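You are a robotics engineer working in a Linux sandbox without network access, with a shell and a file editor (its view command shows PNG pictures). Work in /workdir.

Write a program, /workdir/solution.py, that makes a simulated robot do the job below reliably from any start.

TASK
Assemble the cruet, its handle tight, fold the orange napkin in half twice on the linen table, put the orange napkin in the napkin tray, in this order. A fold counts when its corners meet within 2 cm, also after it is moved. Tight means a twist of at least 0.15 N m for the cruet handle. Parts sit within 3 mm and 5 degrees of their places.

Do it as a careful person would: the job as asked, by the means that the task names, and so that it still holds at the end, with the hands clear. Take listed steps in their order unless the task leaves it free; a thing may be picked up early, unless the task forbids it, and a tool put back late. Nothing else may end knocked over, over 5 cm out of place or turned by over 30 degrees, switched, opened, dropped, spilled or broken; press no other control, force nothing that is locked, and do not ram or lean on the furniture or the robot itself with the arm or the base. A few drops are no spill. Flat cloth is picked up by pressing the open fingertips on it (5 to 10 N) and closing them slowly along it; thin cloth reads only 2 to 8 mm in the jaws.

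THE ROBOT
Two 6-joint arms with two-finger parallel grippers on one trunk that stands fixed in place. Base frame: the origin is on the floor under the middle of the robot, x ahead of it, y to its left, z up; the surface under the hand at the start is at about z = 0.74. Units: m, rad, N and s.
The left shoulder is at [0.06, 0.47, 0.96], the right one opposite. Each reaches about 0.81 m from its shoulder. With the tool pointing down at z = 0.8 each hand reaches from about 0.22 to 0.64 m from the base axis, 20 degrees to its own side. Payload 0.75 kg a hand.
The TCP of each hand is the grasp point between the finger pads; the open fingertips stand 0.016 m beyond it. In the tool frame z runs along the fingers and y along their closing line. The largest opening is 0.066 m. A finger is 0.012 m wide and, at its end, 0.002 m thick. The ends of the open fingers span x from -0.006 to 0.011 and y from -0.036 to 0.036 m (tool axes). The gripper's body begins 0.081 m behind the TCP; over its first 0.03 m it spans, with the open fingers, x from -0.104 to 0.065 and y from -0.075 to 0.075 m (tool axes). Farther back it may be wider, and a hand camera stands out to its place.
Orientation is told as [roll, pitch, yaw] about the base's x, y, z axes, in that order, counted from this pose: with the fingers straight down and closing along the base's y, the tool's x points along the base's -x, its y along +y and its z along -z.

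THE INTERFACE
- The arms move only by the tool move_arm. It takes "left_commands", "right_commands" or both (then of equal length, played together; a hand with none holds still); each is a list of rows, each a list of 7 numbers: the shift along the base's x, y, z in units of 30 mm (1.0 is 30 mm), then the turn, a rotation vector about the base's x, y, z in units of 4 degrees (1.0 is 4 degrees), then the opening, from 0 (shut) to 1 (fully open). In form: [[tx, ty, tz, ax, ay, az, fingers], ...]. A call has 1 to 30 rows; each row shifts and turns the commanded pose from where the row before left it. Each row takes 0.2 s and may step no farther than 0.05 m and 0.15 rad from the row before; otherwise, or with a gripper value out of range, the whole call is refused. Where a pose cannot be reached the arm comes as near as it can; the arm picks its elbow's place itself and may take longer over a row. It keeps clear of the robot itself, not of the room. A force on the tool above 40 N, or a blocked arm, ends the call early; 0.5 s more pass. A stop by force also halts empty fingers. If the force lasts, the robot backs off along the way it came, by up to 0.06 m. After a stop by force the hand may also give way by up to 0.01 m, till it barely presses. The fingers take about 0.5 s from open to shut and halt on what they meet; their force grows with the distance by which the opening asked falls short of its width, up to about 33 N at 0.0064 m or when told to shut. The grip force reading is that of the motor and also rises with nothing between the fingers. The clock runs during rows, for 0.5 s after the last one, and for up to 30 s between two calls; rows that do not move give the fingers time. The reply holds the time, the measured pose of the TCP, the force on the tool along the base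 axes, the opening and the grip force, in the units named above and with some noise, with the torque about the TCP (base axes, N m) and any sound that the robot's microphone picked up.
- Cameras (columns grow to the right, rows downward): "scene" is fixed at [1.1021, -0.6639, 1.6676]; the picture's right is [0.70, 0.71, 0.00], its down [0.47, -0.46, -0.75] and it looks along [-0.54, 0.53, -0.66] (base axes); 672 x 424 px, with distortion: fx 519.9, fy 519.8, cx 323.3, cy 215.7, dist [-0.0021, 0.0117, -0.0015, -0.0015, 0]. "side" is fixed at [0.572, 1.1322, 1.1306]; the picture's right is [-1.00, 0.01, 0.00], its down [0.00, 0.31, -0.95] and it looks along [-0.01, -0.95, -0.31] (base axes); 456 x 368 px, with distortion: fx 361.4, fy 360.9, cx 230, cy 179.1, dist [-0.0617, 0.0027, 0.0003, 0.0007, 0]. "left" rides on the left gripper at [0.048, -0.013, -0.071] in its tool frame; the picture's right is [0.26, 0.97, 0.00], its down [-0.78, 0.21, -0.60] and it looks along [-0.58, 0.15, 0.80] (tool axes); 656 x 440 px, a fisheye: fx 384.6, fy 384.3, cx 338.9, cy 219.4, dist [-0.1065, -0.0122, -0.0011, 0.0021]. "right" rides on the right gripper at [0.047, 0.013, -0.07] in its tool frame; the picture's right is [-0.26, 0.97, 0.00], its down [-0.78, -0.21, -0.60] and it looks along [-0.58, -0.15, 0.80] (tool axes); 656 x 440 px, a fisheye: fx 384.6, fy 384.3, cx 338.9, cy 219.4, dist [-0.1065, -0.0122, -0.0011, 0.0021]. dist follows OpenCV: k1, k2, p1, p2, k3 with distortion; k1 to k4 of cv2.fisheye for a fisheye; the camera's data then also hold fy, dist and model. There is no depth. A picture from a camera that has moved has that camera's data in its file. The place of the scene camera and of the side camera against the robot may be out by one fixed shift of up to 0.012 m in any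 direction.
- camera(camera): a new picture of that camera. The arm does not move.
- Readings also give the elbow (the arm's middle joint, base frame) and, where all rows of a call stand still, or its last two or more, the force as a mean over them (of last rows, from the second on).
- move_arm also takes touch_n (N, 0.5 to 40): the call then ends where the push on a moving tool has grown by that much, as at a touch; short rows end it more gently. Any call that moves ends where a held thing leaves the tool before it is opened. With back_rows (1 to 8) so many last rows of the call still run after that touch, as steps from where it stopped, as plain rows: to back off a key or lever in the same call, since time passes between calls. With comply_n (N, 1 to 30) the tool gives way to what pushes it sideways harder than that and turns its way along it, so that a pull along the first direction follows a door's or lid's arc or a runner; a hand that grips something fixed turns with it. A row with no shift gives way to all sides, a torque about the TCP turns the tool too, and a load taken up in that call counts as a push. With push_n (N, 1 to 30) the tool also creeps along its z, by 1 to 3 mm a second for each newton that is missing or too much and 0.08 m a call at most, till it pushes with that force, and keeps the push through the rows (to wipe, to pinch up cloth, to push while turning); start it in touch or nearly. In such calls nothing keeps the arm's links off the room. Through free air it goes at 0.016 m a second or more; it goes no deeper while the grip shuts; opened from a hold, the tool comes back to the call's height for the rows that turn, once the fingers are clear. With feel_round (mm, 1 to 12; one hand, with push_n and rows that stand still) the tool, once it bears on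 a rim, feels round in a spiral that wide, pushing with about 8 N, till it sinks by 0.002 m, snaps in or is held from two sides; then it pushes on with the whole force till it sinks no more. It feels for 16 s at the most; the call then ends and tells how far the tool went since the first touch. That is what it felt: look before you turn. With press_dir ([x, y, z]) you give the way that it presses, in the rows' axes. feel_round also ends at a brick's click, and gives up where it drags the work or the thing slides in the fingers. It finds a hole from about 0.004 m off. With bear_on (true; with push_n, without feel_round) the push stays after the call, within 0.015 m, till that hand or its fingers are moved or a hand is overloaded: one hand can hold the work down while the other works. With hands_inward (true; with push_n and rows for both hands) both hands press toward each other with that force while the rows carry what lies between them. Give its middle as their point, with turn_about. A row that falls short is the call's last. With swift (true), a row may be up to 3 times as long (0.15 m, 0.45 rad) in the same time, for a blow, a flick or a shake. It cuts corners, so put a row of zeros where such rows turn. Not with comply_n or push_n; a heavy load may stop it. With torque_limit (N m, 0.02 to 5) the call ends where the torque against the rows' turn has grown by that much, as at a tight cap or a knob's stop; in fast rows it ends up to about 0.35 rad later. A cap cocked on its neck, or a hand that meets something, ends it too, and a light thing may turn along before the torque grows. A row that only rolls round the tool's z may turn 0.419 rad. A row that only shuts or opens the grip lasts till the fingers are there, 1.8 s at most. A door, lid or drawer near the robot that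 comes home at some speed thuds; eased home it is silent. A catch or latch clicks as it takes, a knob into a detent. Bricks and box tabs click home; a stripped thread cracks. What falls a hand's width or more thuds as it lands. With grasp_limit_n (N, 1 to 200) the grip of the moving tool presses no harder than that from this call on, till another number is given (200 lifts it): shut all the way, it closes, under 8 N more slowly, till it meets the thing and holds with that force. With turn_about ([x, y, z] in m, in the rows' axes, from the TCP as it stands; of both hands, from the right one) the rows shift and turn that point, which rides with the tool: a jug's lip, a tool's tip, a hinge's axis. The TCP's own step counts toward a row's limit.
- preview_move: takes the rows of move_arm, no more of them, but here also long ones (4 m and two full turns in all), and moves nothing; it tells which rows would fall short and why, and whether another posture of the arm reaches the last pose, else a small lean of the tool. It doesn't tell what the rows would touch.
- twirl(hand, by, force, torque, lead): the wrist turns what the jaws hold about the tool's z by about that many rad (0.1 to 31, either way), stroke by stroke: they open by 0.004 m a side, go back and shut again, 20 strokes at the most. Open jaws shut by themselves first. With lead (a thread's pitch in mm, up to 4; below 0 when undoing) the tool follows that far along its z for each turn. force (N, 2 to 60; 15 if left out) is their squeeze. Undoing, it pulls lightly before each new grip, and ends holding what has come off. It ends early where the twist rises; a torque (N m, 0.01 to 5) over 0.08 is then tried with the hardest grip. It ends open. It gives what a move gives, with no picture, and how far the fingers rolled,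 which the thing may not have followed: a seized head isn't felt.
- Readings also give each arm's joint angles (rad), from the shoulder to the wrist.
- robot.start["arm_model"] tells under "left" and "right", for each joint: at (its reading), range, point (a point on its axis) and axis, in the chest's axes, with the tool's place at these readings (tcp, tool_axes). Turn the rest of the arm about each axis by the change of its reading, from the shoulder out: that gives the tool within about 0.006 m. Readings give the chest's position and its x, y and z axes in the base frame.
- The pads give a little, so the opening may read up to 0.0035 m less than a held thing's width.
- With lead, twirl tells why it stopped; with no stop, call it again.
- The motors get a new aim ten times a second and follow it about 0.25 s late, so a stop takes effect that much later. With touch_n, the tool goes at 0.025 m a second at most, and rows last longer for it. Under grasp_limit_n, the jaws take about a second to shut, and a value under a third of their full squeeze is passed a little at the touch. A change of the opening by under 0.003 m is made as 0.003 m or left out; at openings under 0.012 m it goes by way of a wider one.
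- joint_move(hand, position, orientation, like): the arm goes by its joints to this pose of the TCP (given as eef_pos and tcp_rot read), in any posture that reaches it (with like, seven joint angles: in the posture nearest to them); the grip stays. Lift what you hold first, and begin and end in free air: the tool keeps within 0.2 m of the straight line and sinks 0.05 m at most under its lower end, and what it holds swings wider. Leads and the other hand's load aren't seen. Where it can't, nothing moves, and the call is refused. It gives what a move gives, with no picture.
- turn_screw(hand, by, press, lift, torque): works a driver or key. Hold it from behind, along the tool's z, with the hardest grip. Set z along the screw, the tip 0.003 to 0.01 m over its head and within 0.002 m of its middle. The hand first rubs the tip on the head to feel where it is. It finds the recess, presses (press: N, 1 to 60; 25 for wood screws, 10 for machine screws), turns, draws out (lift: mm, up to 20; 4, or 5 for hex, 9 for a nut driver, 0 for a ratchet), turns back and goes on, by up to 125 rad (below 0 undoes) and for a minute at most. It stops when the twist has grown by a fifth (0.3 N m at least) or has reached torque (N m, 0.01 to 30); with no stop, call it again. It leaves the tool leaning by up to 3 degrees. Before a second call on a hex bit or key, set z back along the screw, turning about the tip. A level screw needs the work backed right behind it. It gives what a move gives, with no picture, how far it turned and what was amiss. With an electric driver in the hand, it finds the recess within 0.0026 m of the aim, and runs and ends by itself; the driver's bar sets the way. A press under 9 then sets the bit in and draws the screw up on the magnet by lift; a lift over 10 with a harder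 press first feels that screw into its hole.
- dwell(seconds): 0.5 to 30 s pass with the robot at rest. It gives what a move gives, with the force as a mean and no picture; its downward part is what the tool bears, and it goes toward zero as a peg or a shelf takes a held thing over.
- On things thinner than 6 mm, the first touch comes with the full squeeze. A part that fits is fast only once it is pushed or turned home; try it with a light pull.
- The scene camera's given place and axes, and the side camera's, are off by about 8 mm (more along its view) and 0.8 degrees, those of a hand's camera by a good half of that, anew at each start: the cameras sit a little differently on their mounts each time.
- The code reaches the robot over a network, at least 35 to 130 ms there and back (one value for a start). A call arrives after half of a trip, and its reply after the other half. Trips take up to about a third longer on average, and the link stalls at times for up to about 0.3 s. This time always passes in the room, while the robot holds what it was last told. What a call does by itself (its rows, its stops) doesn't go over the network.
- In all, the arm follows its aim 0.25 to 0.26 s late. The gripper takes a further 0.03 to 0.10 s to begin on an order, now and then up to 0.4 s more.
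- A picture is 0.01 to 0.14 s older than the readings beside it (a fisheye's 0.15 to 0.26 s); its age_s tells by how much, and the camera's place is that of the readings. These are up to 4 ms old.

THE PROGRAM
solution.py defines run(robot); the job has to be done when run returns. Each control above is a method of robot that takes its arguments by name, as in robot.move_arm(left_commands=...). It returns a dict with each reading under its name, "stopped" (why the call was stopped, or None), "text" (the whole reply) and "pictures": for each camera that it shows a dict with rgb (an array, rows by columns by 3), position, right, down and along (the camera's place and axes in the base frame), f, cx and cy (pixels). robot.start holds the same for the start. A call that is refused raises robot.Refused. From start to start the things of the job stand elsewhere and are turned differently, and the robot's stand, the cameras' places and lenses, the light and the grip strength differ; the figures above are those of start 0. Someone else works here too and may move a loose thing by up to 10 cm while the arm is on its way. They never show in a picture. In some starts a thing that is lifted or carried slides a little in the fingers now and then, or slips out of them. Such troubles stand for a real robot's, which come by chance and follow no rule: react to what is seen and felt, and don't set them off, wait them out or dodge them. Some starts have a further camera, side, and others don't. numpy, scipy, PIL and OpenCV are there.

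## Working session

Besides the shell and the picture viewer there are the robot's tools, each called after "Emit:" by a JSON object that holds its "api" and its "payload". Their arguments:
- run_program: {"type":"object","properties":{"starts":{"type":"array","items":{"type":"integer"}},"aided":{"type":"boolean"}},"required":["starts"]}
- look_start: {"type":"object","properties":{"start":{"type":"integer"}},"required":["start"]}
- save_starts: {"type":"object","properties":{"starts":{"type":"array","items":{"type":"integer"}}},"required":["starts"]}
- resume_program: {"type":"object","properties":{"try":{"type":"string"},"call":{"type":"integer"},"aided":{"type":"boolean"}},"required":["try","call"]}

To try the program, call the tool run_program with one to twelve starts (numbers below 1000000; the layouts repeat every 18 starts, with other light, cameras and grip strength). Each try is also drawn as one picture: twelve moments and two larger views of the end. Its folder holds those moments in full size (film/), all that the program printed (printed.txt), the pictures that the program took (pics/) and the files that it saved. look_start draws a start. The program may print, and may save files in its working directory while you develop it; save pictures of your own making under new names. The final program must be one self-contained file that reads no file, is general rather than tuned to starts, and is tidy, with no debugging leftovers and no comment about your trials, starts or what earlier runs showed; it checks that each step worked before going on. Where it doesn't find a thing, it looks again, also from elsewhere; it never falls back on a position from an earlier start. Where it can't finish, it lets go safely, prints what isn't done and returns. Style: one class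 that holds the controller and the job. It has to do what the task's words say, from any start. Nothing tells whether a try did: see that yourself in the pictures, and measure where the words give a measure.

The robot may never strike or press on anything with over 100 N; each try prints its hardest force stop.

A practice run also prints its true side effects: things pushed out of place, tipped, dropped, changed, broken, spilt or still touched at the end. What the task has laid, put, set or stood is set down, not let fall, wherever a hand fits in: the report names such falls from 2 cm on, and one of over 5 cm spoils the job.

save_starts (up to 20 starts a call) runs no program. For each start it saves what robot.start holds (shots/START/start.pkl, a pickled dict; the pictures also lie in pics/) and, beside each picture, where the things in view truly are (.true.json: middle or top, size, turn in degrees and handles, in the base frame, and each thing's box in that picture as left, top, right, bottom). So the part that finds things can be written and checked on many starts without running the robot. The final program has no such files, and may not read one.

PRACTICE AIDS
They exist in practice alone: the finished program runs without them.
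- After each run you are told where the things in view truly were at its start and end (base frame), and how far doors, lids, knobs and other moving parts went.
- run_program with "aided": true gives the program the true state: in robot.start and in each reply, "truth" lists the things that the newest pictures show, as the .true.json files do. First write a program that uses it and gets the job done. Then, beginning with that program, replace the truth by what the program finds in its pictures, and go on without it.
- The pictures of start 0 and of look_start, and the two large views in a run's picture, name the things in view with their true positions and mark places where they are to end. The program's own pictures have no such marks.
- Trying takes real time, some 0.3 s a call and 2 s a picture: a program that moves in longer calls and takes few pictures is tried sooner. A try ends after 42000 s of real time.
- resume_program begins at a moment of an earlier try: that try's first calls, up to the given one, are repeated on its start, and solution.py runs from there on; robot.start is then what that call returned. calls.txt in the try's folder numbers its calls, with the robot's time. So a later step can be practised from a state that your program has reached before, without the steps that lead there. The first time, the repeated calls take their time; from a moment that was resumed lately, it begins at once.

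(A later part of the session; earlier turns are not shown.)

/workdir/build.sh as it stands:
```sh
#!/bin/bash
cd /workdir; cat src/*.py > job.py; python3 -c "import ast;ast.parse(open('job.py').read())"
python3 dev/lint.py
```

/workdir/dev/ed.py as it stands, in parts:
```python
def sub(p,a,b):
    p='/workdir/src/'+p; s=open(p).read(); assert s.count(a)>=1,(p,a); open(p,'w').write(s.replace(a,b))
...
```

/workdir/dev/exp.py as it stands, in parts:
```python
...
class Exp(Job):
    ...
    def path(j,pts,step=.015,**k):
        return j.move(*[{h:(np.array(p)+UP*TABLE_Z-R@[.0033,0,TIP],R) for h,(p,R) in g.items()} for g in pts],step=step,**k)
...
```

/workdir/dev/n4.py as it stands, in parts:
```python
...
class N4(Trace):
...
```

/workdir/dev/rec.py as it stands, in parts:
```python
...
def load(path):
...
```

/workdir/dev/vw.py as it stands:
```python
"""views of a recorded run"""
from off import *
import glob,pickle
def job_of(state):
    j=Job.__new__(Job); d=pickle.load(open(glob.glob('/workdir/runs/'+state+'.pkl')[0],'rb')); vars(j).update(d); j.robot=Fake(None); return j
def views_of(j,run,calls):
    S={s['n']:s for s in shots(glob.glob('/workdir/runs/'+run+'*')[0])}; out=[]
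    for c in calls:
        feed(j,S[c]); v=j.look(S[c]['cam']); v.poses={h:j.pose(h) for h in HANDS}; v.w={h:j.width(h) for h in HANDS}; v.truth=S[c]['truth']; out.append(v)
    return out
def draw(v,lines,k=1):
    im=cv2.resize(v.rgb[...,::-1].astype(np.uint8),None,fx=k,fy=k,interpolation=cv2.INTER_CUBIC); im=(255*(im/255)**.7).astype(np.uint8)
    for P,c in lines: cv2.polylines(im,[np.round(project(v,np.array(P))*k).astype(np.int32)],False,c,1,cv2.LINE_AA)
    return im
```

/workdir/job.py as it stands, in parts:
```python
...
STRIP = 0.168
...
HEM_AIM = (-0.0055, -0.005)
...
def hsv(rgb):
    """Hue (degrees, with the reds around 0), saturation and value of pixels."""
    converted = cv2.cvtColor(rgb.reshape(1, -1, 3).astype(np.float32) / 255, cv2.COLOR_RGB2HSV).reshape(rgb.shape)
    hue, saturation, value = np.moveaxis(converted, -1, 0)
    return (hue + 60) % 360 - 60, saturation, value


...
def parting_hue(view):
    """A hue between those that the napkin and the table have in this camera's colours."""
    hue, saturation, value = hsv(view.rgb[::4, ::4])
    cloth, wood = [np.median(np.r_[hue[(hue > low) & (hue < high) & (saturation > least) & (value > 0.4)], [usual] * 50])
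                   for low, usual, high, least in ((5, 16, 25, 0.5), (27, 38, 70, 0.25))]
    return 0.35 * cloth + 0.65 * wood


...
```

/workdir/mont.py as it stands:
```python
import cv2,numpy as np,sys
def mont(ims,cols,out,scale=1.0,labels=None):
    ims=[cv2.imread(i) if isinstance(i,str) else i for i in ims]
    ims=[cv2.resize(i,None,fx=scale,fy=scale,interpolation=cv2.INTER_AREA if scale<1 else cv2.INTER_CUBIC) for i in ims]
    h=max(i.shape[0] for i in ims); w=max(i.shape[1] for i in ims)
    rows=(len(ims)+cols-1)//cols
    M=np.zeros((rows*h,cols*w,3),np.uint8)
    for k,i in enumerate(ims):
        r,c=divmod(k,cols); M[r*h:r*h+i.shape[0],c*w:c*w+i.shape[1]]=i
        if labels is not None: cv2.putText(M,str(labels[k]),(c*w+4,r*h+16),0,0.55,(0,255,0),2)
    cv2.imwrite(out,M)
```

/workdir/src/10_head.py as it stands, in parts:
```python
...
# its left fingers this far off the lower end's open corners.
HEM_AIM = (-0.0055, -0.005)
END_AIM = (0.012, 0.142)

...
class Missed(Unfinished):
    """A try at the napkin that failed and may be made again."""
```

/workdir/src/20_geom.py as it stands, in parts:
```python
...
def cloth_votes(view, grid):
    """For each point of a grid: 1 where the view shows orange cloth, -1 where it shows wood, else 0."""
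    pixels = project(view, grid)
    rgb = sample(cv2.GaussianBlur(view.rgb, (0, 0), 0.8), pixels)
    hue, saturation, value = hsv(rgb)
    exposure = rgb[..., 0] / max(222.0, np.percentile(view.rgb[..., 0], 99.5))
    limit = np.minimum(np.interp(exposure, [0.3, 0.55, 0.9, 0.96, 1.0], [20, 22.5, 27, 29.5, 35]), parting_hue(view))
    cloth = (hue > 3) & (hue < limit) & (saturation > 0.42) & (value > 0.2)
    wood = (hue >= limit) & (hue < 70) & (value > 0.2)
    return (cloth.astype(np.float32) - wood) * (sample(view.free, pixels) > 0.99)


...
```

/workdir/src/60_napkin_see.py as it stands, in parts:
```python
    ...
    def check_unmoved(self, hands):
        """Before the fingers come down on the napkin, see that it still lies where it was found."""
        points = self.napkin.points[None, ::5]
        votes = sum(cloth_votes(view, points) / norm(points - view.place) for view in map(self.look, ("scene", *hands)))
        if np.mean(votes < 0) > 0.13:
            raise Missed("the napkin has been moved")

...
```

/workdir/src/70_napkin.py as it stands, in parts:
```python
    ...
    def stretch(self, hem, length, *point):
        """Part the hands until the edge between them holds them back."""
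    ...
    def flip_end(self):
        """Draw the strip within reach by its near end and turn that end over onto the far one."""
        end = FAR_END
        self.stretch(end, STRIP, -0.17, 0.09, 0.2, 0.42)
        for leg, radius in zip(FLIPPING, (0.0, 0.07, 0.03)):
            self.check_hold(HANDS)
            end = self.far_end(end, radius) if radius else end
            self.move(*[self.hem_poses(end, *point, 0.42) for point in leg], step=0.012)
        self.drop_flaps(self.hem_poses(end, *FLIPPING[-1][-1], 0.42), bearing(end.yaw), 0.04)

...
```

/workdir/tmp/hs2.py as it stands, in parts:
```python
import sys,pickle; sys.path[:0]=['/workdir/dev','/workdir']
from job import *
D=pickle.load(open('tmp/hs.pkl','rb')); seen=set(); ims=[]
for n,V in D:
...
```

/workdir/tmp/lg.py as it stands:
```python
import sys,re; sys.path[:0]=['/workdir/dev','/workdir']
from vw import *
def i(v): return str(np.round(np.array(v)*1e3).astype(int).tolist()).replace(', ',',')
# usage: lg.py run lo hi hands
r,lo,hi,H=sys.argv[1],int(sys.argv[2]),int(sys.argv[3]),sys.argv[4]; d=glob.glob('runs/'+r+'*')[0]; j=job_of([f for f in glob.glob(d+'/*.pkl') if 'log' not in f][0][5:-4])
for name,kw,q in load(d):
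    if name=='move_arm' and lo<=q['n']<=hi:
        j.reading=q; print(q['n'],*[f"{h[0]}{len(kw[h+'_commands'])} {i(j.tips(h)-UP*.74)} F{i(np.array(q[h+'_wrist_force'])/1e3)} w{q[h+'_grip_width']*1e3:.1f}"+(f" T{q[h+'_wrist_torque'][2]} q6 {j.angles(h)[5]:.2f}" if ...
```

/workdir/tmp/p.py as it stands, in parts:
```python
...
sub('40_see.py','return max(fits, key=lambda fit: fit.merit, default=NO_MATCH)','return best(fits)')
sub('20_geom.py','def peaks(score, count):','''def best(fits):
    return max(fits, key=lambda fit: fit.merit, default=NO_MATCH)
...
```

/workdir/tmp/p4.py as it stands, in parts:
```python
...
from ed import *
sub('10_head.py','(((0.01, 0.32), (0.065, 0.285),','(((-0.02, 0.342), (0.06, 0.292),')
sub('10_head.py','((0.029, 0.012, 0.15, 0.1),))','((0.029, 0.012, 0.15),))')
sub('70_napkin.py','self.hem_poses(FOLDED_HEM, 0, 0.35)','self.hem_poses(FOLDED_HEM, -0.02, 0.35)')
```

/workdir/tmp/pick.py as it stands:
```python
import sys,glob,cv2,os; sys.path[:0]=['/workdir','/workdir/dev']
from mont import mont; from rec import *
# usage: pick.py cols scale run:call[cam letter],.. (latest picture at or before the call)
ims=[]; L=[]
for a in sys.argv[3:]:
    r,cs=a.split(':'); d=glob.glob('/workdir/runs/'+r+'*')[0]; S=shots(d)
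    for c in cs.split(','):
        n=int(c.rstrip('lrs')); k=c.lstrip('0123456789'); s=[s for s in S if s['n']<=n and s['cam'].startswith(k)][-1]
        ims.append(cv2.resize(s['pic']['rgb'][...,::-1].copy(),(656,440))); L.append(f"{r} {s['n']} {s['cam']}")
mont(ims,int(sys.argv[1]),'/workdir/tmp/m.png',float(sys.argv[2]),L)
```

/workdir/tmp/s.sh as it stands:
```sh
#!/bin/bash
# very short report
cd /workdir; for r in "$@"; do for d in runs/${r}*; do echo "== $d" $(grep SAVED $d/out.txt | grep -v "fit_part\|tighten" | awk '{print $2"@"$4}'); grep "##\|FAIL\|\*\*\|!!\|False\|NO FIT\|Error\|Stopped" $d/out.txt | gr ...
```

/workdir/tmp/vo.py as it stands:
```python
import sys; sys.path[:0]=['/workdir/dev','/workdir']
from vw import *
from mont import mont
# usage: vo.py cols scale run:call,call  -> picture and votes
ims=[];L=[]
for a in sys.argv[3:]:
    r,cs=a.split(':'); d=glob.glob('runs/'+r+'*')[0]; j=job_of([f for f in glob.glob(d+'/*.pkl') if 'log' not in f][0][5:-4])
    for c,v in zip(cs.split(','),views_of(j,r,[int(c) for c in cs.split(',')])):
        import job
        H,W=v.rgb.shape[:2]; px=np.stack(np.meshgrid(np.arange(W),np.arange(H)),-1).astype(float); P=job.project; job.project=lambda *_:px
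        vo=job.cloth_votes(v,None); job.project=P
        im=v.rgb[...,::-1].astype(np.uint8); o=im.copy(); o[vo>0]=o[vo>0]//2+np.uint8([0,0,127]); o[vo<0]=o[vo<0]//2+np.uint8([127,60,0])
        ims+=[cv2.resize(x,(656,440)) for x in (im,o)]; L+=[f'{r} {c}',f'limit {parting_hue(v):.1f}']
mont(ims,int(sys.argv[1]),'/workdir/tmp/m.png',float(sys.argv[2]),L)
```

View /workdir/tmp/m.png

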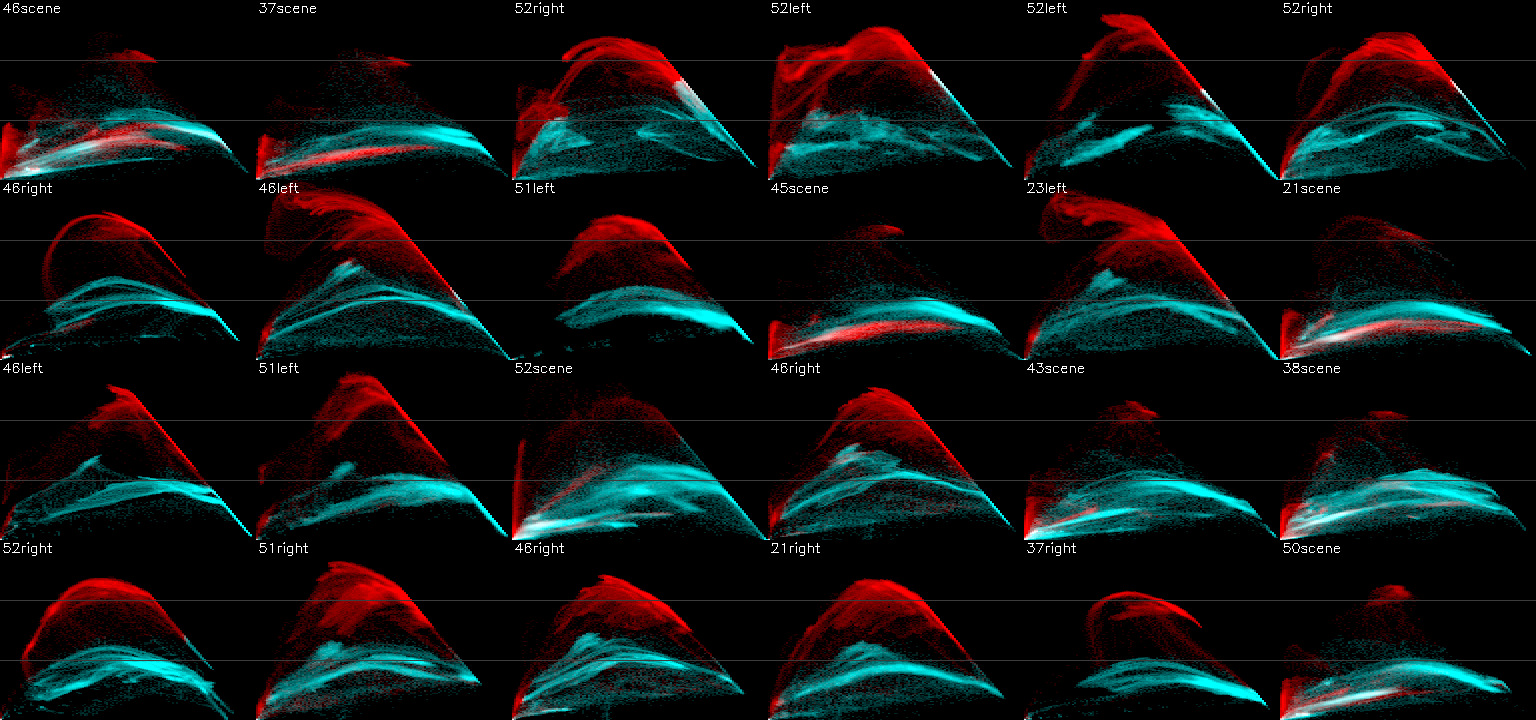

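```bash
cd /workdir && cp -r src tmp/v203 && python3 - <<'E'
import sys; sys.path[:0]=['dev']
from ed import *
sub('20_geom.py','''    cloth = (hue > 3) & (hue < limit) & (saturation > 0.42) & (value > 0.2)
    wood = (hue >= limit) & (hue < 70) & (value > 0.2)
''','''    glaring = (rgb[..., 0] > 244) & (rgb[..., 0] - rgb[..., 1] > 56) & (hue < 40)
    cloth = (hue > 3) & (hue < limit) & (saturation > 0.42) & (value > 0.2) | glaring
    wood = (hue >= limit) & (hue < 70) & (value > 0.2) & ~glaring
''')
sub('60_napkin_see.py','if np.mean(votes < 0) > 0.13:','if np.mean(votes < 0) * self.napkin.size.min() > 0.035:')
sub('10_head.py','HEM_AIM = (-0.0055, -0.005)','HEM_AIM = (-0.0045, -0.002)')
sub('10_head.py','END_AIM = (0.012, 0.142)','END_AIM = (0.009, 0.143)')
E
./build.sh; rm -f tmp/m.png; python3 tmp/vo.py 4 0.5 201_start52:149,164,212 200_start52:367
```

```text
(no output)
```

View /workdir/tmp/m.png

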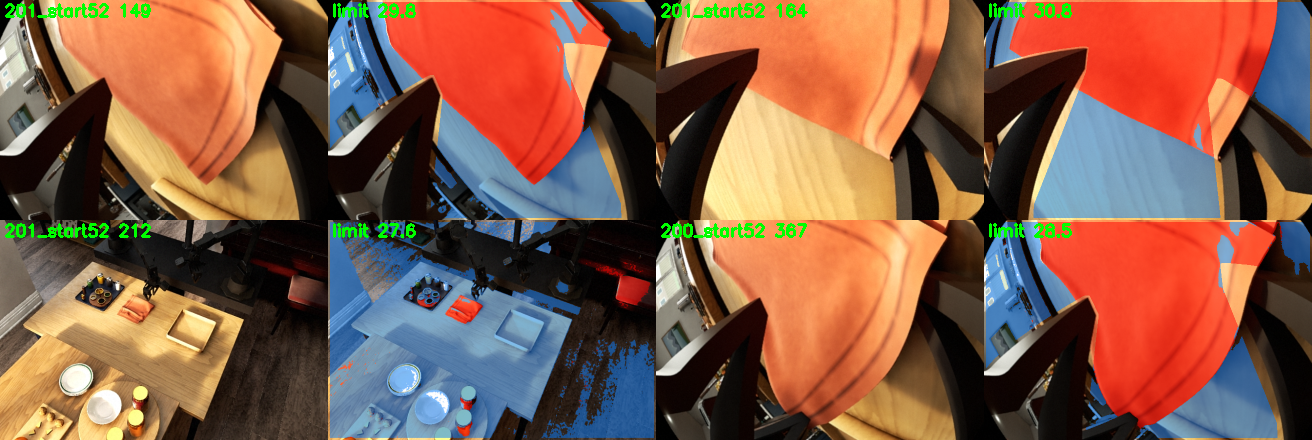

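```bash
cd /workdir && cat > tmp/hs3.py <<'E'
import sys,pickle; sys.path[:0]=['/workdir/dev','/workdir']
from job import *
D=pickle.load(open('tmp/hs.pkl','rb')); seen=set(); ims=[]
for n,V in D:
    if n[4:] in seen: continue
    seen.add(n[4:])
    for c,rgb,free in V:
        rgb=np.float32(rgb); v=Record(rgb=rgb); b=cv2.GaussianBlur(rgb,(0,0),.8); h,s,val=hsv(b)
        lim=np.minimum(np.interp(b[...,0]/max(222,np.percentile(rgb[...,0],99.5)),[0.3, 0.55, 0.9, 0.96, 1.0], [20, 22.5, 27, 29.5, 35]),parting_hue(v))
        g=free&(b[...,0]>232)&(b[...,0]-b[...,1]>50)&(h<lim+6)&(h>=lim)&(s>.42)
        im=np.uint8(rgb[...,::-1]).copy(); im[g]=(0,200,0); im=cv2.resize(im,(328,220),interpolation=cv2.INTER_AREA)
        cv2.putText(im,n[-2:]+c,(2,12),0,.45,(255,255,255)); ims.append((g.mean(),im))
ims=[i for _,i in sorted(ims,key=lambda x:-x[0])[:12]]
cv2.imwrite('tmp/m.png',np.vstack([np.hstack(ims[i:i+4]) for i in range(0,len(ims),4)]))
E
rm tmp/m.png; python3 tmp/hs3.py; grep -h "\] margin" runs/1[4-9]*/out.txt runs/20*/out.txt | grep -v -- "-8[0-9],\|-9[0-9]," | awk '{print $5}' | sort -n | uniq -c | tr '\n' ';' | tr -s ' '
```

```text
 1 -31; 1 -28; 1 -26; 3 -24; 2 -20; 1 -18; 1 -16; 1 -15; 1 -14; 3 -13; 12 -12; 4 -11; 3 -10; 8 -9; 9 -8; 4 -7; 8 -6; 1 -5; 1 -3; 112 0; 1 1; 2 2; 4 3; 3 4; 3 5; 17 6; 5 7; 4 8; 3 9; 1 11; 6 12; 1 13; 1 14; 1 26;
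```

View /workdir/tmp/m.png

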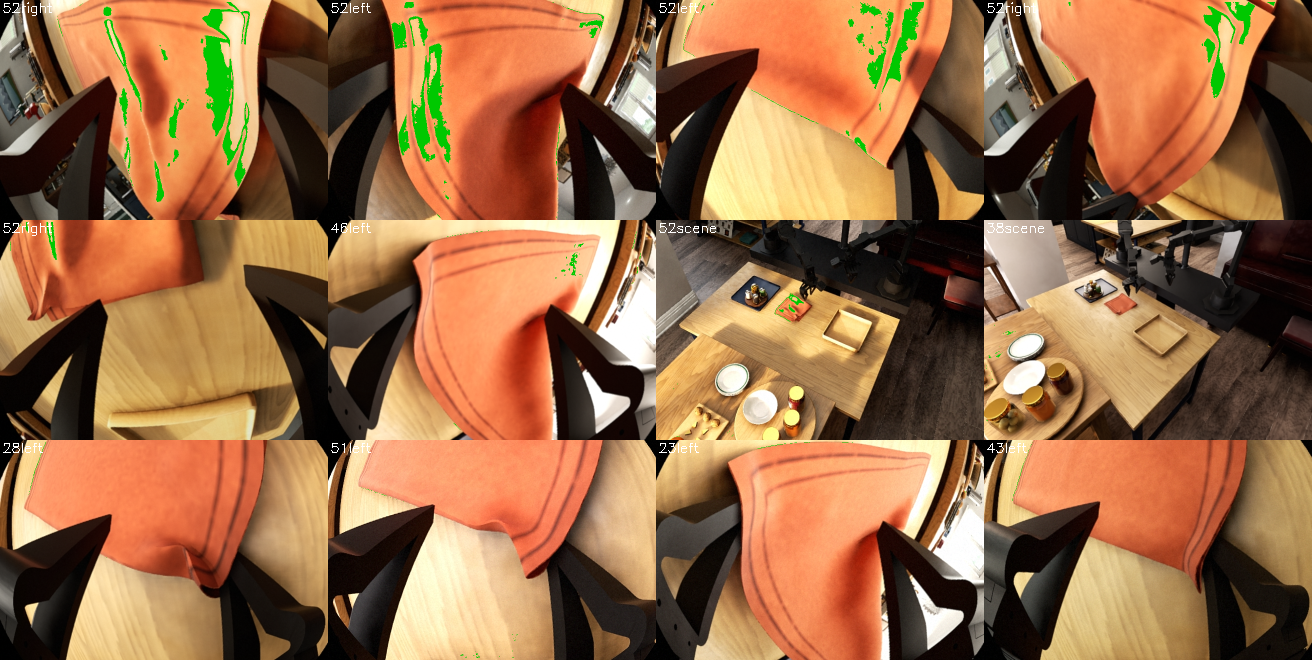

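```bash
cd /workdir && python3 - <<'E'
import sys; sys.path[:0]=['dev']
from ed import *
sub('20_geom.py','''    glaring = (rgb[..., 0] > 244) & (rgb[..., 0] - rgb[..., 1] > 56) & (hue < 40)
    cloth = (hue > 3) & (hue < limit) & (saturation > 0.42) & (value > 0.2) | glaring
    wood = (hue >= limit) & (hue < 70) & (value > 0.2) & ~glaring
''','''    glaring = (rgb[..., 0] > 232) & (rgb[..., 0] - rgb[..., 1] > 49)
    limit += 8 * glaring
    cloth = (hue > 3) & (hue < limit) & (saturation > 0.42) & (value > 0.2)
    wood = (hue >= limit) & (hue < 70) & (value > 0.2)
''')
sub('70_napkin.py','''        self.stretch(end, STRIP, -0.17, 0.09, 0.2, 0.42)
''','''        self.stretch(end, STRIP, -0.17, 0.09, 0.2, 0.42)
        if self.span > STRIP - 0.022:
            raise Missed("the napkin's layers have parted")
''')
E
./build.sh
cat > tmp/nap.py <<'E'
import sys; sys.path[:0]=['/workdir/dev']
from n4 import *
class Y(N4):
    def assemble_cruet(j): pass
def run(robot): Y(robot).run()
E
cp tmp/nap.py solution.py
```

```text
(no output)
```

Emit:
{"api": "run_program", "payload": {"starts": [50,52,54,55,56,57], "aided": true}}

```text
start 50: the program ran to its end; ended at 318 s after 234 calls; force stops 0; side effects: none; picture: runs/204_start50/film.png
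truly, at the start (base frame, m): salt pot middle [0.355, -0.272, 0.775], turned -90.0 degrees; pepper pot middle [0.355, -0.342, 0.775], turned -90.0 degrees; oregano pot middle [0.433, -0.45, 0.775], turned -90.0 degrees; mustard pot middle [0.352, -0.418, 0.775], turned -90.0 degrees; cruet column middle [0.5, -0.45, 0.771], turned -90.0 degrees; cruet handle middle [0.55, -0.42, 0.764], turned -90.0 degrees; orange napkin middle [0.408, -0.038, 0.741], its own corners [[0.241, 0.151, 0.741], [0.223, -0.205, 0.741], [0.574, -0.222, 0.741], [0.592, 0.124, 0.741]], 98% lying open; linen table top [0.545, -0.02, 0.74], turned -90.0 degrees; napkin tray top [0.445, 0.32, 0.745], turned -90.0 degrees; cruet tray middle [0.445, -0.36, 0.746], turned -90.0 degrees; cruet stand middle [0.489, -0.324, 0.783], turned -90.0 degrees; napkin tray middle [0.445, 0.32, 0.755], turned -90.0 degrees
truly, at the end (base frame, m): salt pot middle [0.355, -0.272, 0.775], turned -90.0 degrees; pepper pot middle [0.355, -0.342, 0.775], turned -90.0 degrees; oregano pot middle [0.433, -0.45, 0.775], turned -90.0 degrees; mustard pot middle [0.352, -0.418, 0.775], turned -90.0 degrees; cruet column middle [0.5, -0.45, 0.771], turned -90.0 degrees; cruet handle middle [0.55, -0.42, 0.764], turned -90.0 degrees; orange napkin middle [0.446, 0.319, 0.748], its own corners [[0.53, 0.231, 0.748], [0.527, 0.235, 0.747], [0.527, 0.234, 0.746], [0.522, 0.229, 0.749]], 26% lying open; linen table top [0.545, -0.02, 0.74], turned -90.0 degrees; napkin tray top [0.445, 0.32, 0.745], turned -90.0 degrees; napkin tray middle [0.445, 0.32, 0.755], turned -90.0 degrees; cruet tray middle [0.445, -0.36, 0.746], turned -90.0 degrees; cruet stand middle [0.489, -0.324, 0.783], turned -90.0 degrees

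start 52: the program ran to its end; ended at 307 s after 226 calls; force stops 0; side effects: none; picture: runs/204_start52/film.png
truly, at the start (base frame, m): salt pot middle [0.355, -0.272, 0.775], turned -90.0 degrees; pepper pot middle [0.355, -0.342, 0.775], turned -90.0 degrees; oregano pot middle [0.433, -0.45, 0.775], turned -90.0 degrees; mustard pot middle [0.352, -0.418, 0.775], turned -90.0 degrees; cruet column middle [0.5, -0.45, 0.771], turned -90.0 degrees; cruet handle middle [0.55, -0.42, 0.764], turned -90.0 degrees; orange napkin middle [0.471, -0.002, 0.741], its own corners [[0.286, 0.169, 0.741], [0.304, -0.187, 0.741], [0.654, -0.169, 0.741], [0.638, 0.178, 0.741]], 97% lying open; linen table top [0.545, -0.02, 0.74], turned -90.0 degrees; napkin tray top [0.445, 0.32, 0.745], turned -90.0 degrees; cruet stand middle [0.489, -0.324, 0.783], turned -90.0 degrees; cruet tray middle [0.445, -0.36, 0.746], turned -90.0 degrees; napkin tray middle [0.445, 0.32, 0.755], turned -90.0 degrees
truly, at the end (base frame, m): salt pot middle [0.355, -0.272, 0.775], turned -90.0 degrees; pepper pot middle [0.355, -0.342, 0.775], turned -90.0 degrees; oregano pot middle [0.433, -0.45, 0.775], turned -90.0 degrees; mustard pot middle [0.352, -0.418, 0.775], turned -90.0 degrees; cruet column middle [0.5, -0.45, 0.771], turned -90.0 degrees; cruet handle middle [0.55, -0.42, 0.764], turned -90.0 degrees; orange napkin middle [0.441, 0.341, 0.749], its own corners [[0.527, 0.25, 0.748], [0.516, 0.26, 0.747], [0.519, 0.258, 0.746], [0.517, 0.247, 0.747]], 26% lying open; linen table top [0.545, -0.02, 0.74], turned -90.0 degrees; napkin tray top [0.445, 0.32, 0.745], turned -90.0 degrees; napkin tray middle [0.445, 0.32, 0.755], turned -90.0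 degrees; cruet tray middle [0.445, -0.36, 0.746], turned -90.0 degrees; cruet stand middle [0.489, -0.324, 0.783], turned -90.0 degrees

start 54: the program ran to its end; ended at 488 s after 349 calls; force stops 0; side effects: none; picture: runs/204_start54/film.png
truly, at the start (base frame, m): salt pot middle [0.355, -0.272, 0.775], turned -90.0 degrees; pepper pot middle [0.355, -0.342, 0.775], turned -90.0 degrees; oregano pot middle [0.433, -0.45, 0.775], turned -90.0 degrees; mustard pot middle [0.352, -0.418, 0.775], turned -90.0 degrees; cruet column middle [0.5, -0.45, 0.771], turned -90.0 degrees; cruet handle middle [0.55, -0.42, 0.764], turned -90.0 degrees; orange napkin middle [0.452, 0.001, 0.741], its own corners [[0.273, 0.178, 0.741], [0.278, -0.178, 0.741], [0.629, -0.172, 0.741], [0.625, 0.174, 0.741]], 98% lying open; linen table top [0.545, -0.02, 0.74], turned -90.0 degrees; napkin tray top [0.445, 0.32, 0.745], turned -90.0 degrees; cruet stand middle [0.489, -0.324, 0.783], turned -90.0 degrees; cruet tray middle [0.445, -0.36, 0.746], turned -90.0 degrees; napkin tray middle [0.445, 0.32, 0.755], turned -90.0 degrees
truly, at the end (base frame, m): salt pot middle [0.355, -0.272, 0.775], turned -90.0 degrees; pepper pot middle [0.355, -0.342, 0.775], turned -90.0 degrees; oregano pot middle [0.433, -0.45, 0.775], turned -90.0 degrees; mustard pot middle [0.352, -0.418, 0.775], turned -90.0 degrees; cruet column middle [0.5, -0.45, 0.771], turned -90.0 degrees; cruet handle middle [0.55, -0.42, 0.764], turned -90.0 degrees; orange napkin middle [0.454, -0.058, 0.747], its own corners [[0.541, -0.096, 0.743], [0.542, -0.136, 0.746], [0.487, -0.181, 0.741], [0.383, -0.005, 0.758]], 26% lying open; linen table top [0.545, -0.02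, 0.74], turned -90.0 degrees; napkin tray top [0.445, 0.32, 0.745], turned -90.0 degrees; napkin tray middle [0.445, 0.32, 0.755], turned -90.0 degrees; cruet tray middle [0.445, -0.36, 0.746], turned -90.0 degrees; cruet stand middle [0.489, -0.324, 0.783], turned -90.0 degrees

start 55: the program ran to its end; ended at 272 s after 195 calls; force stops 0; side effects: none; picture: runs/204_start55/film.png
truly, at the start (base frame, m): salt pot middle [0.355, -0.272, 0.775], turned -90.0 degrees; pepper pot middle [0.355, -0.342, 0.775], turned -90.0 degrees; oregano pot middle [0.433, -0.45, 0.775], turned -90.0 degrees; mustard pot middle [0.352, -0.418, 0.775], turned -90.0 degrees; cruet column middle [0.5, -0.45, 0.771], turned -90.0 degrees; cruet handle middle [0.55, -0.42, 0.764], turned -90.0 degrees; orange napkin middle [0.421, -0.033, 0.741], its own corners [[0.259, 0.16, 0.741], [0.232, -0.195, 0.741], [0.582, -0.221, 0.741], [0.609, 0.124, 0.741]], 98% lying open; linen table top [0.545, -0.02, 0.74], turned -90.0 degrees; napkin tray top [0.445, 0.32, 0.745], turned -90.0 degrees; cruet tray middle [0.445, -0.36, 0.746], turned -90.0 degrees; cruet stand middle [0.489, -0.324, 0.783], turned -90.0 degrees; napkin tray middle [0.445, 0.32, 0.755], turned -90.0 degrees
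truly, at the end (base frame, m): salt pot middle [0.355, -0.272, 0.775], turned -90.0 degrees; pepper pot middle [0.355, -0.342, 0.775], turned -90.0 degrees; oregano pot middle [0.433, -0.45, 0.775], turned -90.0 degrees; mustard pot middle [0.352, -0.418, 0.775], turned -90.0 degrees; cruet column middle [0.5, -0.45, 0.771], turned -90.0 degrees; cruet handle middle [0.55, -0.42, 0.764], turned -90.0 degrees; orange napkin middle [0.524, -0.021, 0.744], its own corners [[0.353, 0.102, 0.741], [0.329, -0.116, 0.741], [0.671, -0.197, 0.741], [0.706, 0.122, 0.741]], 76% lying open; linen table top [0.545, -0.02, 0.74], turned -90.0 degrees; napkin tray top [0.445, 0.32, 0.745], turned -90.0 degrees; napkin tray middle [0.445, 0.32, 0.755], turned -90.0 degrees; cruet tray middle [0.445, -0.36, 0.746], turned -90.0 degrees; cruet stand middle [0.489, -0.324, 0.783], turned -90.0 degrees

start 56: the program ran to its end; ended at 323 s after 227 calls; force stops 0; side effects: none; picture: runs/204_start56/film.png
truly, at the start (base frame, m): salt pot middle [0.355, -0.272, 0.775], turned -90.0 degrees; pepper pot middle [0.355, -0.342, 0.775], turned -90.0 degrees; oregano pot middle [0.433, -0.45, 0.775], turned -90.0 degrees; mustard pot middle [0.352, -0.418, 0.775], turned -90.0 degrees; cruet column middle [0.5, -0.45, 0.771], turned -90.0 degrees; cruet handle middle [0.55, -0.42, 0.764], turned -90.0 degrees; orange napkin middle [0.46, -0.042, 0.741], its own corners [[0.285, 0.139, 0.741], [0.283, -0.217, 0.741], [0.634, -0.219, 0.741], [0.637, 0.128, 0.741]], 97% lying open; linen table top [0.545, -0.02, 0.74], turned -90.0 degrees; napkin tray top [0.445, 0.32, 0.745], turned -90.0 degrees; cruet tray middle [0.445, -0.36, 0.746], turned -90.0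 degrees; cruet stand middle [0.489, -0.324, 0.783], turned -90.0 degrees; napkin tray middle [0.445, 0.32, 0.755], turned -90.0 degrees
truly, at the end (base frame, m): salt pot middle [0.355, -0.272, 0.775], turned -90.0 degrees; pepper pot middle [0.355, -0.342, 0.775], turned -90.0 degrees; oregano pot middle [0.433, -0.45, 0.775], turned -90.0 degrees; mustard pot middle [0.352, -0.418, 0.775], turned -90.0 degrees; cruet column middle [0.5, -0.45, 0.771], turned -90.0 degrees; cruet handle middle [0.55, -0.42, 0.764], turned -90.0 degrees; orange napkin middle [0.479, 0.313, 0.749], its own corners [[0.554, 0.219, 0.754], [0.549, 0.22, 0.747], [0.553, 0.219, 0.746], [0.549, 0.218, 0.752]], 25% lying open; linen table top [0.545, -0.02, 0.74], turned -90.0 degrees; napkin tray top [0.445, 0.32, 0.745], turned -90.0 degrees; napkin tray middle [0.445, 0.32, 0.755], turned -90.0 degrees; cruet tray middle [0.445, -0.36, 0.746], turned -90.0 degrees; cruet stand middle [0.489, -0.324, 0.783], turned -90.0 degrees

start 57: the program ran to its end; ended at 313 s after 232 calls; force stops 0; side effects: none; picture: runs/204_start57/film.png
truly, at the start (base frame, m): salt pot middle [0.355, -0.272, 0.775], turned -90.0 degrees; pepper pot middle [0.355, -0.342, 0.775], turned -90.0 degrees; oregano pot middle [0.433, -0.45, 0.775], turned -90.0 degrees; mustard pot middle [0.352, -0.418, 0.775], turned -90.0 degrees; cruet column middle [0.5, -0.45, 0.771], turned -90.0 degrees; cruet handle middle [0.55, -0.42, 0.764], turned -90.0 degrees; orange napkin middle [0.42, -0.032, 0.741], its own corners [[0.253, 0.156, 0.741], [0.235, -0.199, 0.741], [0.586, -0.215, 0.741], [0.603, 0.131, 0.741]], 98% lying open; linen table top [0.545, -0.02, 0.74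], turned -90.0 degrees; napkin tray top [0.445, 0.32, 0.745], turned -90.0 degrees; cruet tray middle [0.445, -0.36, 0.746], turned -90.0 degrees; cruet stand middle [0.489, -0.324, 0.783], turned -90.0 degrees; napkin tray middle [0.445, 0.32, 0.755], turned -90.0 degrees
truly, at the end (base frame, m): salt pot middle [0.355, -0.272, 0.775], turned -90.0 degrees; pepper pot middle [0.355, -0.342, 0.775], turned -90.0 degrees; oregano pot middle [0.433, -0.45, 0.775], turned -90.0 degrees; mustard pot middle [0.352, -0.418, 0.775], turned -90.0 degrees; cruet column middle [0.5, -0.45, 0.771], turned -90.0 degrees; cruet handle middle [0.55, -0.42, 0.764], turned -90.0 degrees; orange napkin middle [0.443, 0.316, 0.748], its own corners [[0.527, 0.228, 0.75], [0.517, 0.226, 0.747], [0.521, 0.226, 0.746], [0.516, 0.225, 0.749]], 26% lying open; linen table top [0.545, -0.02, 0.74], turned -90.0 degrees; napkin tray top [0.445, 0.32, 0.745], turned -90.0 degrees; napkin tray middle [0.445, 0.32, 0.755], turned -90.0 degrees; cruet tray middle [0.445, -0.36, 0.746], turned -90.0 degrees; cruet stand middle [0.489, -0.324, 0.783], turned -90.0 degrees
```

```bash
cd /workdir; SKIP=creep tmp/s.sh 204; python3 tmp/g2.py 204; cut -c1-200 runs/204_start54/out.txt | sed -n 24,70p; echo; cut -c1-200 runs/204_start55/out.txt | head -40
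```

```text
== runs/204_start50 cruet@30 take@56 two@87 hang@96 fold1@112 pair@147 held2@161 fold2@179 held4@217
  ** [49] OOR: row 21 (row 21: joint 2 at its end (1 is at the shoulder); sho right OOR: row 21 (row 21: joint 2 at its 
[112] ## fold1 0-3[-3,-4] 1-2[-3,2] z [1,1,1,1] gap 5 top 9
[179] ## fold2 span 0.131 3-2[-1,-11] 0-2[4,-10] 1-2[-1,-3] z [3,1,1,4] gap 11 top 18
[225] ## tray 3-2[-5,-5] 0-2[3,-3] 1-2[0,1] z [8,7,6,9] gap 8 top 24
== runs/204_start52 cruet@30 take@54 two@84 hang@92 fold1@108 pair@143 held2@157 fold2@173 held4@209
[108] ## fold1 0-3[-4,-2] 1-2[1,2] z [1,2,1,1] gap 4 top 5
[173] ## fold2 span 0.115 3-2[6,-9] 0-2[11,-9] 1-2[-3,-1] z [2,1,1,3] gap 16 top 20
[217] ## tray 3-2[-2,-11] 0-2[8,-8] 1-2[-3,2] z [8,7,6,7] gap 15 top 30
== runs/204_start54 cruet@25 take@54 cruet@106 take@151 cruet@162 take@191 two@238 hang@246 fold1@262 pair@298 held2@312 fold2@326
[102] FAIL set_down a corner of the napkin could not be gripped
  ** [125] OOR: row 7 (row 7: joint 2 at its end (1 is at the shoulder); short left OOR: row 7 (row 7: joint 2 at its en
  ** [144] OOR: row 10 (row 10: joint 2 at its end (1 is at the shoulder); sho left OOR: row 10 (row 10: joint 2 at its 
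[160] FAIL set_down the napkin is not in the fingers
  ** [184] OOR: row 9 (row 9: joint 2 at its end (1 is at the shoulder); short left OOR: row 9 (row 9: joint 2 at its en
[250] NO FIT [[171,170,149],[148,-176,201],[-24,-120,1],[35,144,1]]
[254] NO FIT [[93,175,15],[56,-179,46],[-24,-120,1],[36,129,2]]
[258] NO FIT [[72,178,3],[36,-178,20],[-10,-120,1],[49,118,1]]
[262] ## fold1 0-3[-32,46] 1-2[90,27] z [5,5,1,1] gap 94 top 31
  ** [308] OOR: row 5 (row 5: the arm can't take that pose from this posture;  left OOR: row 5 (row 5: the arm can't tak
[326] ## fold2 span 0.094 3-2[-153,136] 0-2[25,97] 1-2[39,60] z [3,6,1,18] gap 206 top 32
Stopped because the napkin is not seen to lie folded twice. Not done: its second fold, putting it in the napkin tray.
== runs/204_start55 cruet@28 take@53 cruet@97 take@121 cruet@153
  ** [61] stopped in row 6 (left hand): the held thing left the tool; the commanded pose is now the measured one
[93] FAIL set_down a corner of the napkin could not be gripped
  ** [114] OOR: row 8 (row 8: joint 2 at its end (1 is at the shoulder); short right OOR: row 8 (row 8: joint 2 at its e
[149] FAIL set_down a corner of the napkin could not be gripped
Stopped because the napkin is not seen to lie open. Not done: the napkin's first fold, its second fold, putting it in th
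[190] FAIL set_down the napkin is not seen to lie open
== runs/204_start56 cruet@25 take@53 two@85 hang@93 fold1@109 pair@141 held2@155 fold2@172 held4@210
[109] ## fold1 0-3[0,2] 1-2[-1,4] z [1,1,1,1] gap 4 top 6
[172] ## fold2 span 0.120 3-2[2,-4] 0-2[7,-2] 1-2[-4,-2] z [4,1,1,4] gap 11 top 16
[218] ## tray 3-2[-4,-1] 0-2[1,0] 1-2[-4,1] z [14,7,6,12] gap 9 top 45
== runs/204_start57 cruet@30 take@55 two@88 hang@95 fold1@111 pair@144 held2@160 fold2@177 held4@215
[111] ## fold1 0-3[-1,2] 1-2[-4,4] z [1,1,1,1] gap 5 top 12
[177] ## fold2 span 0.123 3-2[0,-9] 0-2[7,-5] 1-2[-5,-4] z [5,1,1,4] gap 13 top 20
[223] ## tray 3-2[-5,-1] 0-2[6,2] 1-2[-4,0] z [10,7,6,9] gap 11 top 26
run      fold1(strip) scoopw| lifted  | traced       | 3 traced | shut(tool x,z) | drop | final T | span gap
20450    4   -3   74|    2   -3 |   -3    1    2 |   13    4   26 |   -5   -5 |    1   -3 |    5    1 | 0.131 8 m 22 moved 6
20452    2   -4   45|   -1   -2 |   -3    1    3 |   10   -5   24 |   -3   -5 |    0   -2 |    5    0 | 0.115 15 m 24 moved -7
20454  -46  -32   64|  nan  nan |  nan  nan  nan |  nan  nan  nan |  nan  nan |  nan  nan |  178  -39 | 0.094 [] m 19 moved 12
20456   -2    0   64|   -2   -1 |   -2    1    6 |   15  -12   21 |   -3   -8 |    2   -3 |    5    2 | 0.120 9 m 29 moved 0
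20457   -2   -1   65|   -4    0 |   -5    3    7 |   16   -3   23 |   -8   -4 |   -6   -2 |    7    4 | 0.123 11 m 25 moved 0
mean    -9   -8   -1   -2   -3    2    4   14   -4   24   -5   -6   -1   -2   40   -6
sd      19   12    2    1    1    1    2    2    6    2    2    2    3    0   69   16
[137] unmoved 0.006 0.80
  ** [144] out of reach, approached as far as the arm can: row 10 (row 10: joint 2 at its end (1 is at the shoulder); sho left hand out of reach, approached as far as the arm can: row 10 (row 10: join
[151] found [[368,162],[322,-164],[672,-190],[688,142]] size [372,345] yaw -0.06 fill 0.87 err [28,7,2,3]
SAVED take call 151
[154] unmoved 0.014 0.99
[159] shut w[0,153] l 
[160] FAIL set_down the napkin is not in the fingers
SAVED cruet call 162
[168] found [[360,148],[326,-182],[668,-190],[674,152]] size [367,344] yaw -0.01 fill 0.9 err [23,2,7,5]
[173] unmoved 0.005 0.80
  ** [184] out of reach, approached as far as the arm can: row 9 (row 9: joint 2 at its end (1 is at the shoulder); short left hand out of reach, approached as far as the arm can: row 9 (row 9: joint 
[191] found [[358,146],[338,-186],[684,-182],[678,150]] size [370,346] yaw 0.0 fill 0.89 err [30,4,6,6]
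SAVED take call 191
[194] unmoved 0.018 0.98
[201] shut w[13,153] l 
[205] fit 1.12 moved [-2,4] -125 true 1[2,0]
[211] margin 24 moved 4 tip [25,22,6] 1[17,7,26]
[212] shut w[13,17] r 1[20,2,-15]
[219] fit 1.04 moved [5,3] 175 true
[224] margin 27 moved -12 tip [26,-24,7] 0[60,9,1]
[225] shut w[0,13] l 
[229] fit 0.89 moved [24,6] -50 true
[236] margin 22 moved -20 tip [24,-25,7] 0[66,-9,2]
[237] shut w[18,13] l 
SAVED two call 238
span 320 w[17,12] l 0[20,2,38] r 1[22,0,-13]
SAVED hang call 246
[250] NO FIT [[171,170,149],[148,-176,201],[-24,-120,1],[35,144,1]]
[254] NO FIT [[93,175,15],[56,-179,46],[-24,-120,1],[36,129,2]]
[258] NO FIT [[72,178,3],[36,-178,20],[-10,-120,1],[49,118,1]]
   ## creep [-14,-14] fold at [167,167] tips [38,159] [41,-156]
[259] drop w[17,10] r 1[20,3,-14] at[216,-326,12] l  at[-24,-124,14] 
[262] ## fold1 0-3[-32,46] 1-2[90,27] z [5,5,1,1] gap 94 top 31
SAVED fold1 call 262
[268] found [[384,104],[318,-4],[628,-178],[698,-56]] size [364,196] yaw -0.58 fill 0.77 err [53,23]
[274] found [[384,104],[316,-2],[624,-178],[698,-56]] size [362,195] yaw -0.57 fill 0.77 err [53,25]
[276] fit 0.83 moved [-7,-3] 450 true
[279] unmoved 0.034 0.97
[285] shut w[64,403] l 
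[290] fit 0.86 moved [-2,0] 0 true
[295] margin 19 moved 12 tip [22,25,8] 0[18,47,30]
[297] shut w[12,22] r 0[-15,-14,0]
SAVED pair call 298
[300] drop w[12,22] l 0[-3,-18,37] at[7,67,40] [[352,46,5],[301,-32,1]]
[307] fit 0.71 moved [1,-15] 425 true
  ** [308] out of reach, approached as far as the arm can: row 5 (row 5: the arm can't take that pose from this posture;  left hand out of reach, approached as far as the arm can: row 5 (row 5: the ar
[310] margin 26 moved 0 tip [17,-21,6]

calib 0.975609756097561 [ 1.6  0.5  0.8 -4.5 -0.3  0.8] [ 0.3  0.1 -0.5 -1.   1.7  2.1] [('s', 4), ('l', 2), ('r', 4), ('l', 2), ('r', 4), ('l', 3), ('r', 6), ('r', 7), ('l', 3), ('r', 2), ('l', 3), (
SAVED cruet call 28
[34] found [[258,160],[232,-194],[578,-220],[608,124]] size [365,358] yaw -0.09 fill 0.96 err [1,1,4,1]
[39] unmoved 0.011 0.75
[53] found [[352,154],[364,-198],[704,-186],[706,144]] size [369,358] yaw 0.02 fill 0.92 err [5,1,3,1]
SAVED take call 53
[56] unmoved 0.007 0.99
  ** [61] stopped in row 6 (left hand): the held thing left the tool; the commanded pose is now the measured one
[62] shut w[19,147] l 
[66] fit 1.07 moved [-6,-3] -125 true 1[4,-1]
[69] margin 26 moved 0 tip [23,22,6] 1[20,-9,13]
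[70] shut w[18,18] r 1[25,-4,-18]
[77] fit 1.05 moved [-9,-8] 75 true 0[1,-4]
[82] margin 22 moved -12 tip [25,-26,15] 0[3,-8,1]
[83] shut w[0,18] l 
[87] fit 1.06 moved [0,-5] -25 true 0[2,-3]
[90] margin 26 moved 0 tip [28,-30,24] 0[3,-2,1]
[91] shut w[0,18] l 
[93] FAIL set_down a corner of the napkin could not be gripped
SAVED cruet call 97
[103] found [[328,104],[360,-164],[638,-202],[682,144]] size [357,349] yaw 0.08 fill 0.8 err [1,1,5,1]
[108] unmoved 0.006 0.88
  ** [114] out of reach, approached as far as the arm can: row 8 (row 8: joint 2 at its end (1 is at the shoulder); short right hand out of reach, approached as far as the arm can: row 8 (row 8: joint
[121] found [[336,116],[364,-166],[648,-198],[690,136]] size [368,338] yaw 0.02 fill 0.83 err [1,3,4,1]
SAVED take call 121
[124] unmoved 0.029 0.97
[129] shut w[37,150] l 
[133] fit 0.81 moved [-35,40] -500 true 1[-4,10]
[136] margin 29 moved 0 tip [25,23,5] 1[-1,13,1]
[137] shut w[22,0] r 
[141] fit 1.03 moved [-3,10] -300 true 1[1,3]
[146] margin 24 moved 9 tip [25,25,8] 1[4,18,1]
[147] shut w[22,0] r 
[149] FAIL set_down a corner of the napkin could not be gripped
SAVED cruet call 153
[159] found [[318,72],[332,-124],[650,-202],[662,148]] size [370,350] yaw 0.02 fill 0.77 err [1,23,1,3]
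[164] unmoved 0.013 0.90
Stopped because the napkin is not seen to lie open. Not done: the napkin's first fold, its second fold, putting it in the napkin tray.
[190] FAIL set_down the napkin is not seen to lie open
```

```bash
cd /workdir; cut -c1-200 runs/204_start54/out.txt | sed -n 3,20p; python3 tmp/lg.py 204_start55 70 93 lr; python3 tmp/lg.py 204_start54 70 102 lr; rm -f tmp/m.png; python3 tmp/pick.py 3 0.8 204_start55:77l,82l,90l 204_start54:81l,88l,99l
```

```text
[31] found [[270,174],[276,-176],[626,-170],[620,174]] size [362,354] yaw 0.0 fill 0.96 err [5,3,4,5]
[36] unmoved 0.004 0.82
[54] found [[360,176],[356,-174],[704,-172],[708,146]] size [383,354] yaw -0.05 fill 0.88 err [4,6,3,3]
SAVED take call 54
[57] unmoved 0.008 0.99
[63] shut w[17,152] l 
[67] fit 1.12 moved [-6,-2] -75 true 1[2,1]
[73] margin 24 moved 2 tip [26,22,6] 1[11,12,26]
[74] shut w[17,16] r 1[3,0,-27]
[81] fit 1.10 moved [4,10] 0 true 0[3,1]
[88] margin 29 moved -24 tip [25,-25,7] 0[21,10,8]
[89] shut w[0,16] l 0[24,-13,-15]
[93] fit 1.08 moved [1,-3] -125 true 0[3,1]
[99] margin 24 moved 5 tip [26,-22,7] 0[52,3,10]
[100] shut w[0,16] l 0[33,13,9]
[102] FAIL set_down a corner of the napkin could not be gripped
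SAVED cruet call 106
[112] found [[370,162],[342,-160],[640,-202],[682,144]] size [328,353] yaw -0.09 fill 0.9 err [26,1,6,5]
70 r12 [370,-142,6] F[2,2,4] w1.8 
72 l3 [382,-27,76] F[8,-10,-6] w60.0 
73 l7 [387,-33,174] F[0,1,-6] w60.0 
74 l15 [331,154,115] F[7,-9,-2] w60.0 
75 r10 [393,-117,158] F[-11,-8,-1] w1.8 
76 l3 [336,112,75] F[-6,10,2] w66.0 
78 l10 [367,-43,42] F[-4,9,6] w66.0 
79 l17 [384,72,48] F[3,-9,-7] w66.0 
81 l7 [379,87,38] F[3,-7,-2] w66.0 
83 l12 [359,87,22] F[1,-1,3] w0.0 
85 l7 [362,83,117] F[0,1,-7] w0.0 
86 l7 [324,115,74] F[-7,8,2] w66.0 
88 l10 [370,-54,42] F[-4,10,5] w66.0 
89 l19 [384,80,48] F[4,-10,-6] w66.0 
91 l12 [360,83,24] F[2,-2,3] w0.0 
93 l7 [363,79,118] F[0,1,-8] w0.0 
71 r4 [383,-127,28] F[4,9,-7] w55.0 
73 r3 [386,-121,27] F[-3,-9,3] w55.0 
74 r12 [367,-119,9] F[2,1,4] w1.6 
76 l3 [379,3,61] F[5,-5,-5] w59.7 
77 l7 [380,3,144] F[0,0,-7] w59.7 
78 l14 [334,182,100] F[7,-8,-3] w59.7 
79 r11 [395,-114,161] F[-10,-8,-2] w1.6 
80 l3 [338,141,61] F[-4,8,2] w65.7 
82 l10 [371,-38,28] F[-2,8,6] w65.7 
83 l21 [395,116,33] F[4,-8,-6] w65.7 
85 l4 [393,128,32] F[3,-7,-7] w65.7 
87 l4 [391,139,31] F[3,-8,-6] w65.7 
89 l12 [368,143,8] F[0,-2,4] w0.0 
91 l7 [369,142,88] F[1,0,-6] w0.0 
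92 l8 [339,175,59] F[-6,6,3] w65.7 
94 l12 [372,-49,28] F[-3,7,7] w65.7 
95 l25 [394,139,33] F[2,-4,-8] w65.7 
97 l3 [392,145,33] F[3,-7,-7] w65.7 
99 l4 [395,134,32] F[-4,7,3] w65.7 
100 l12 [372,137,7] F[1,-2,3] w0.0 
102 l7 [372,136,87] F[-1,1,-8] w0.0 
```

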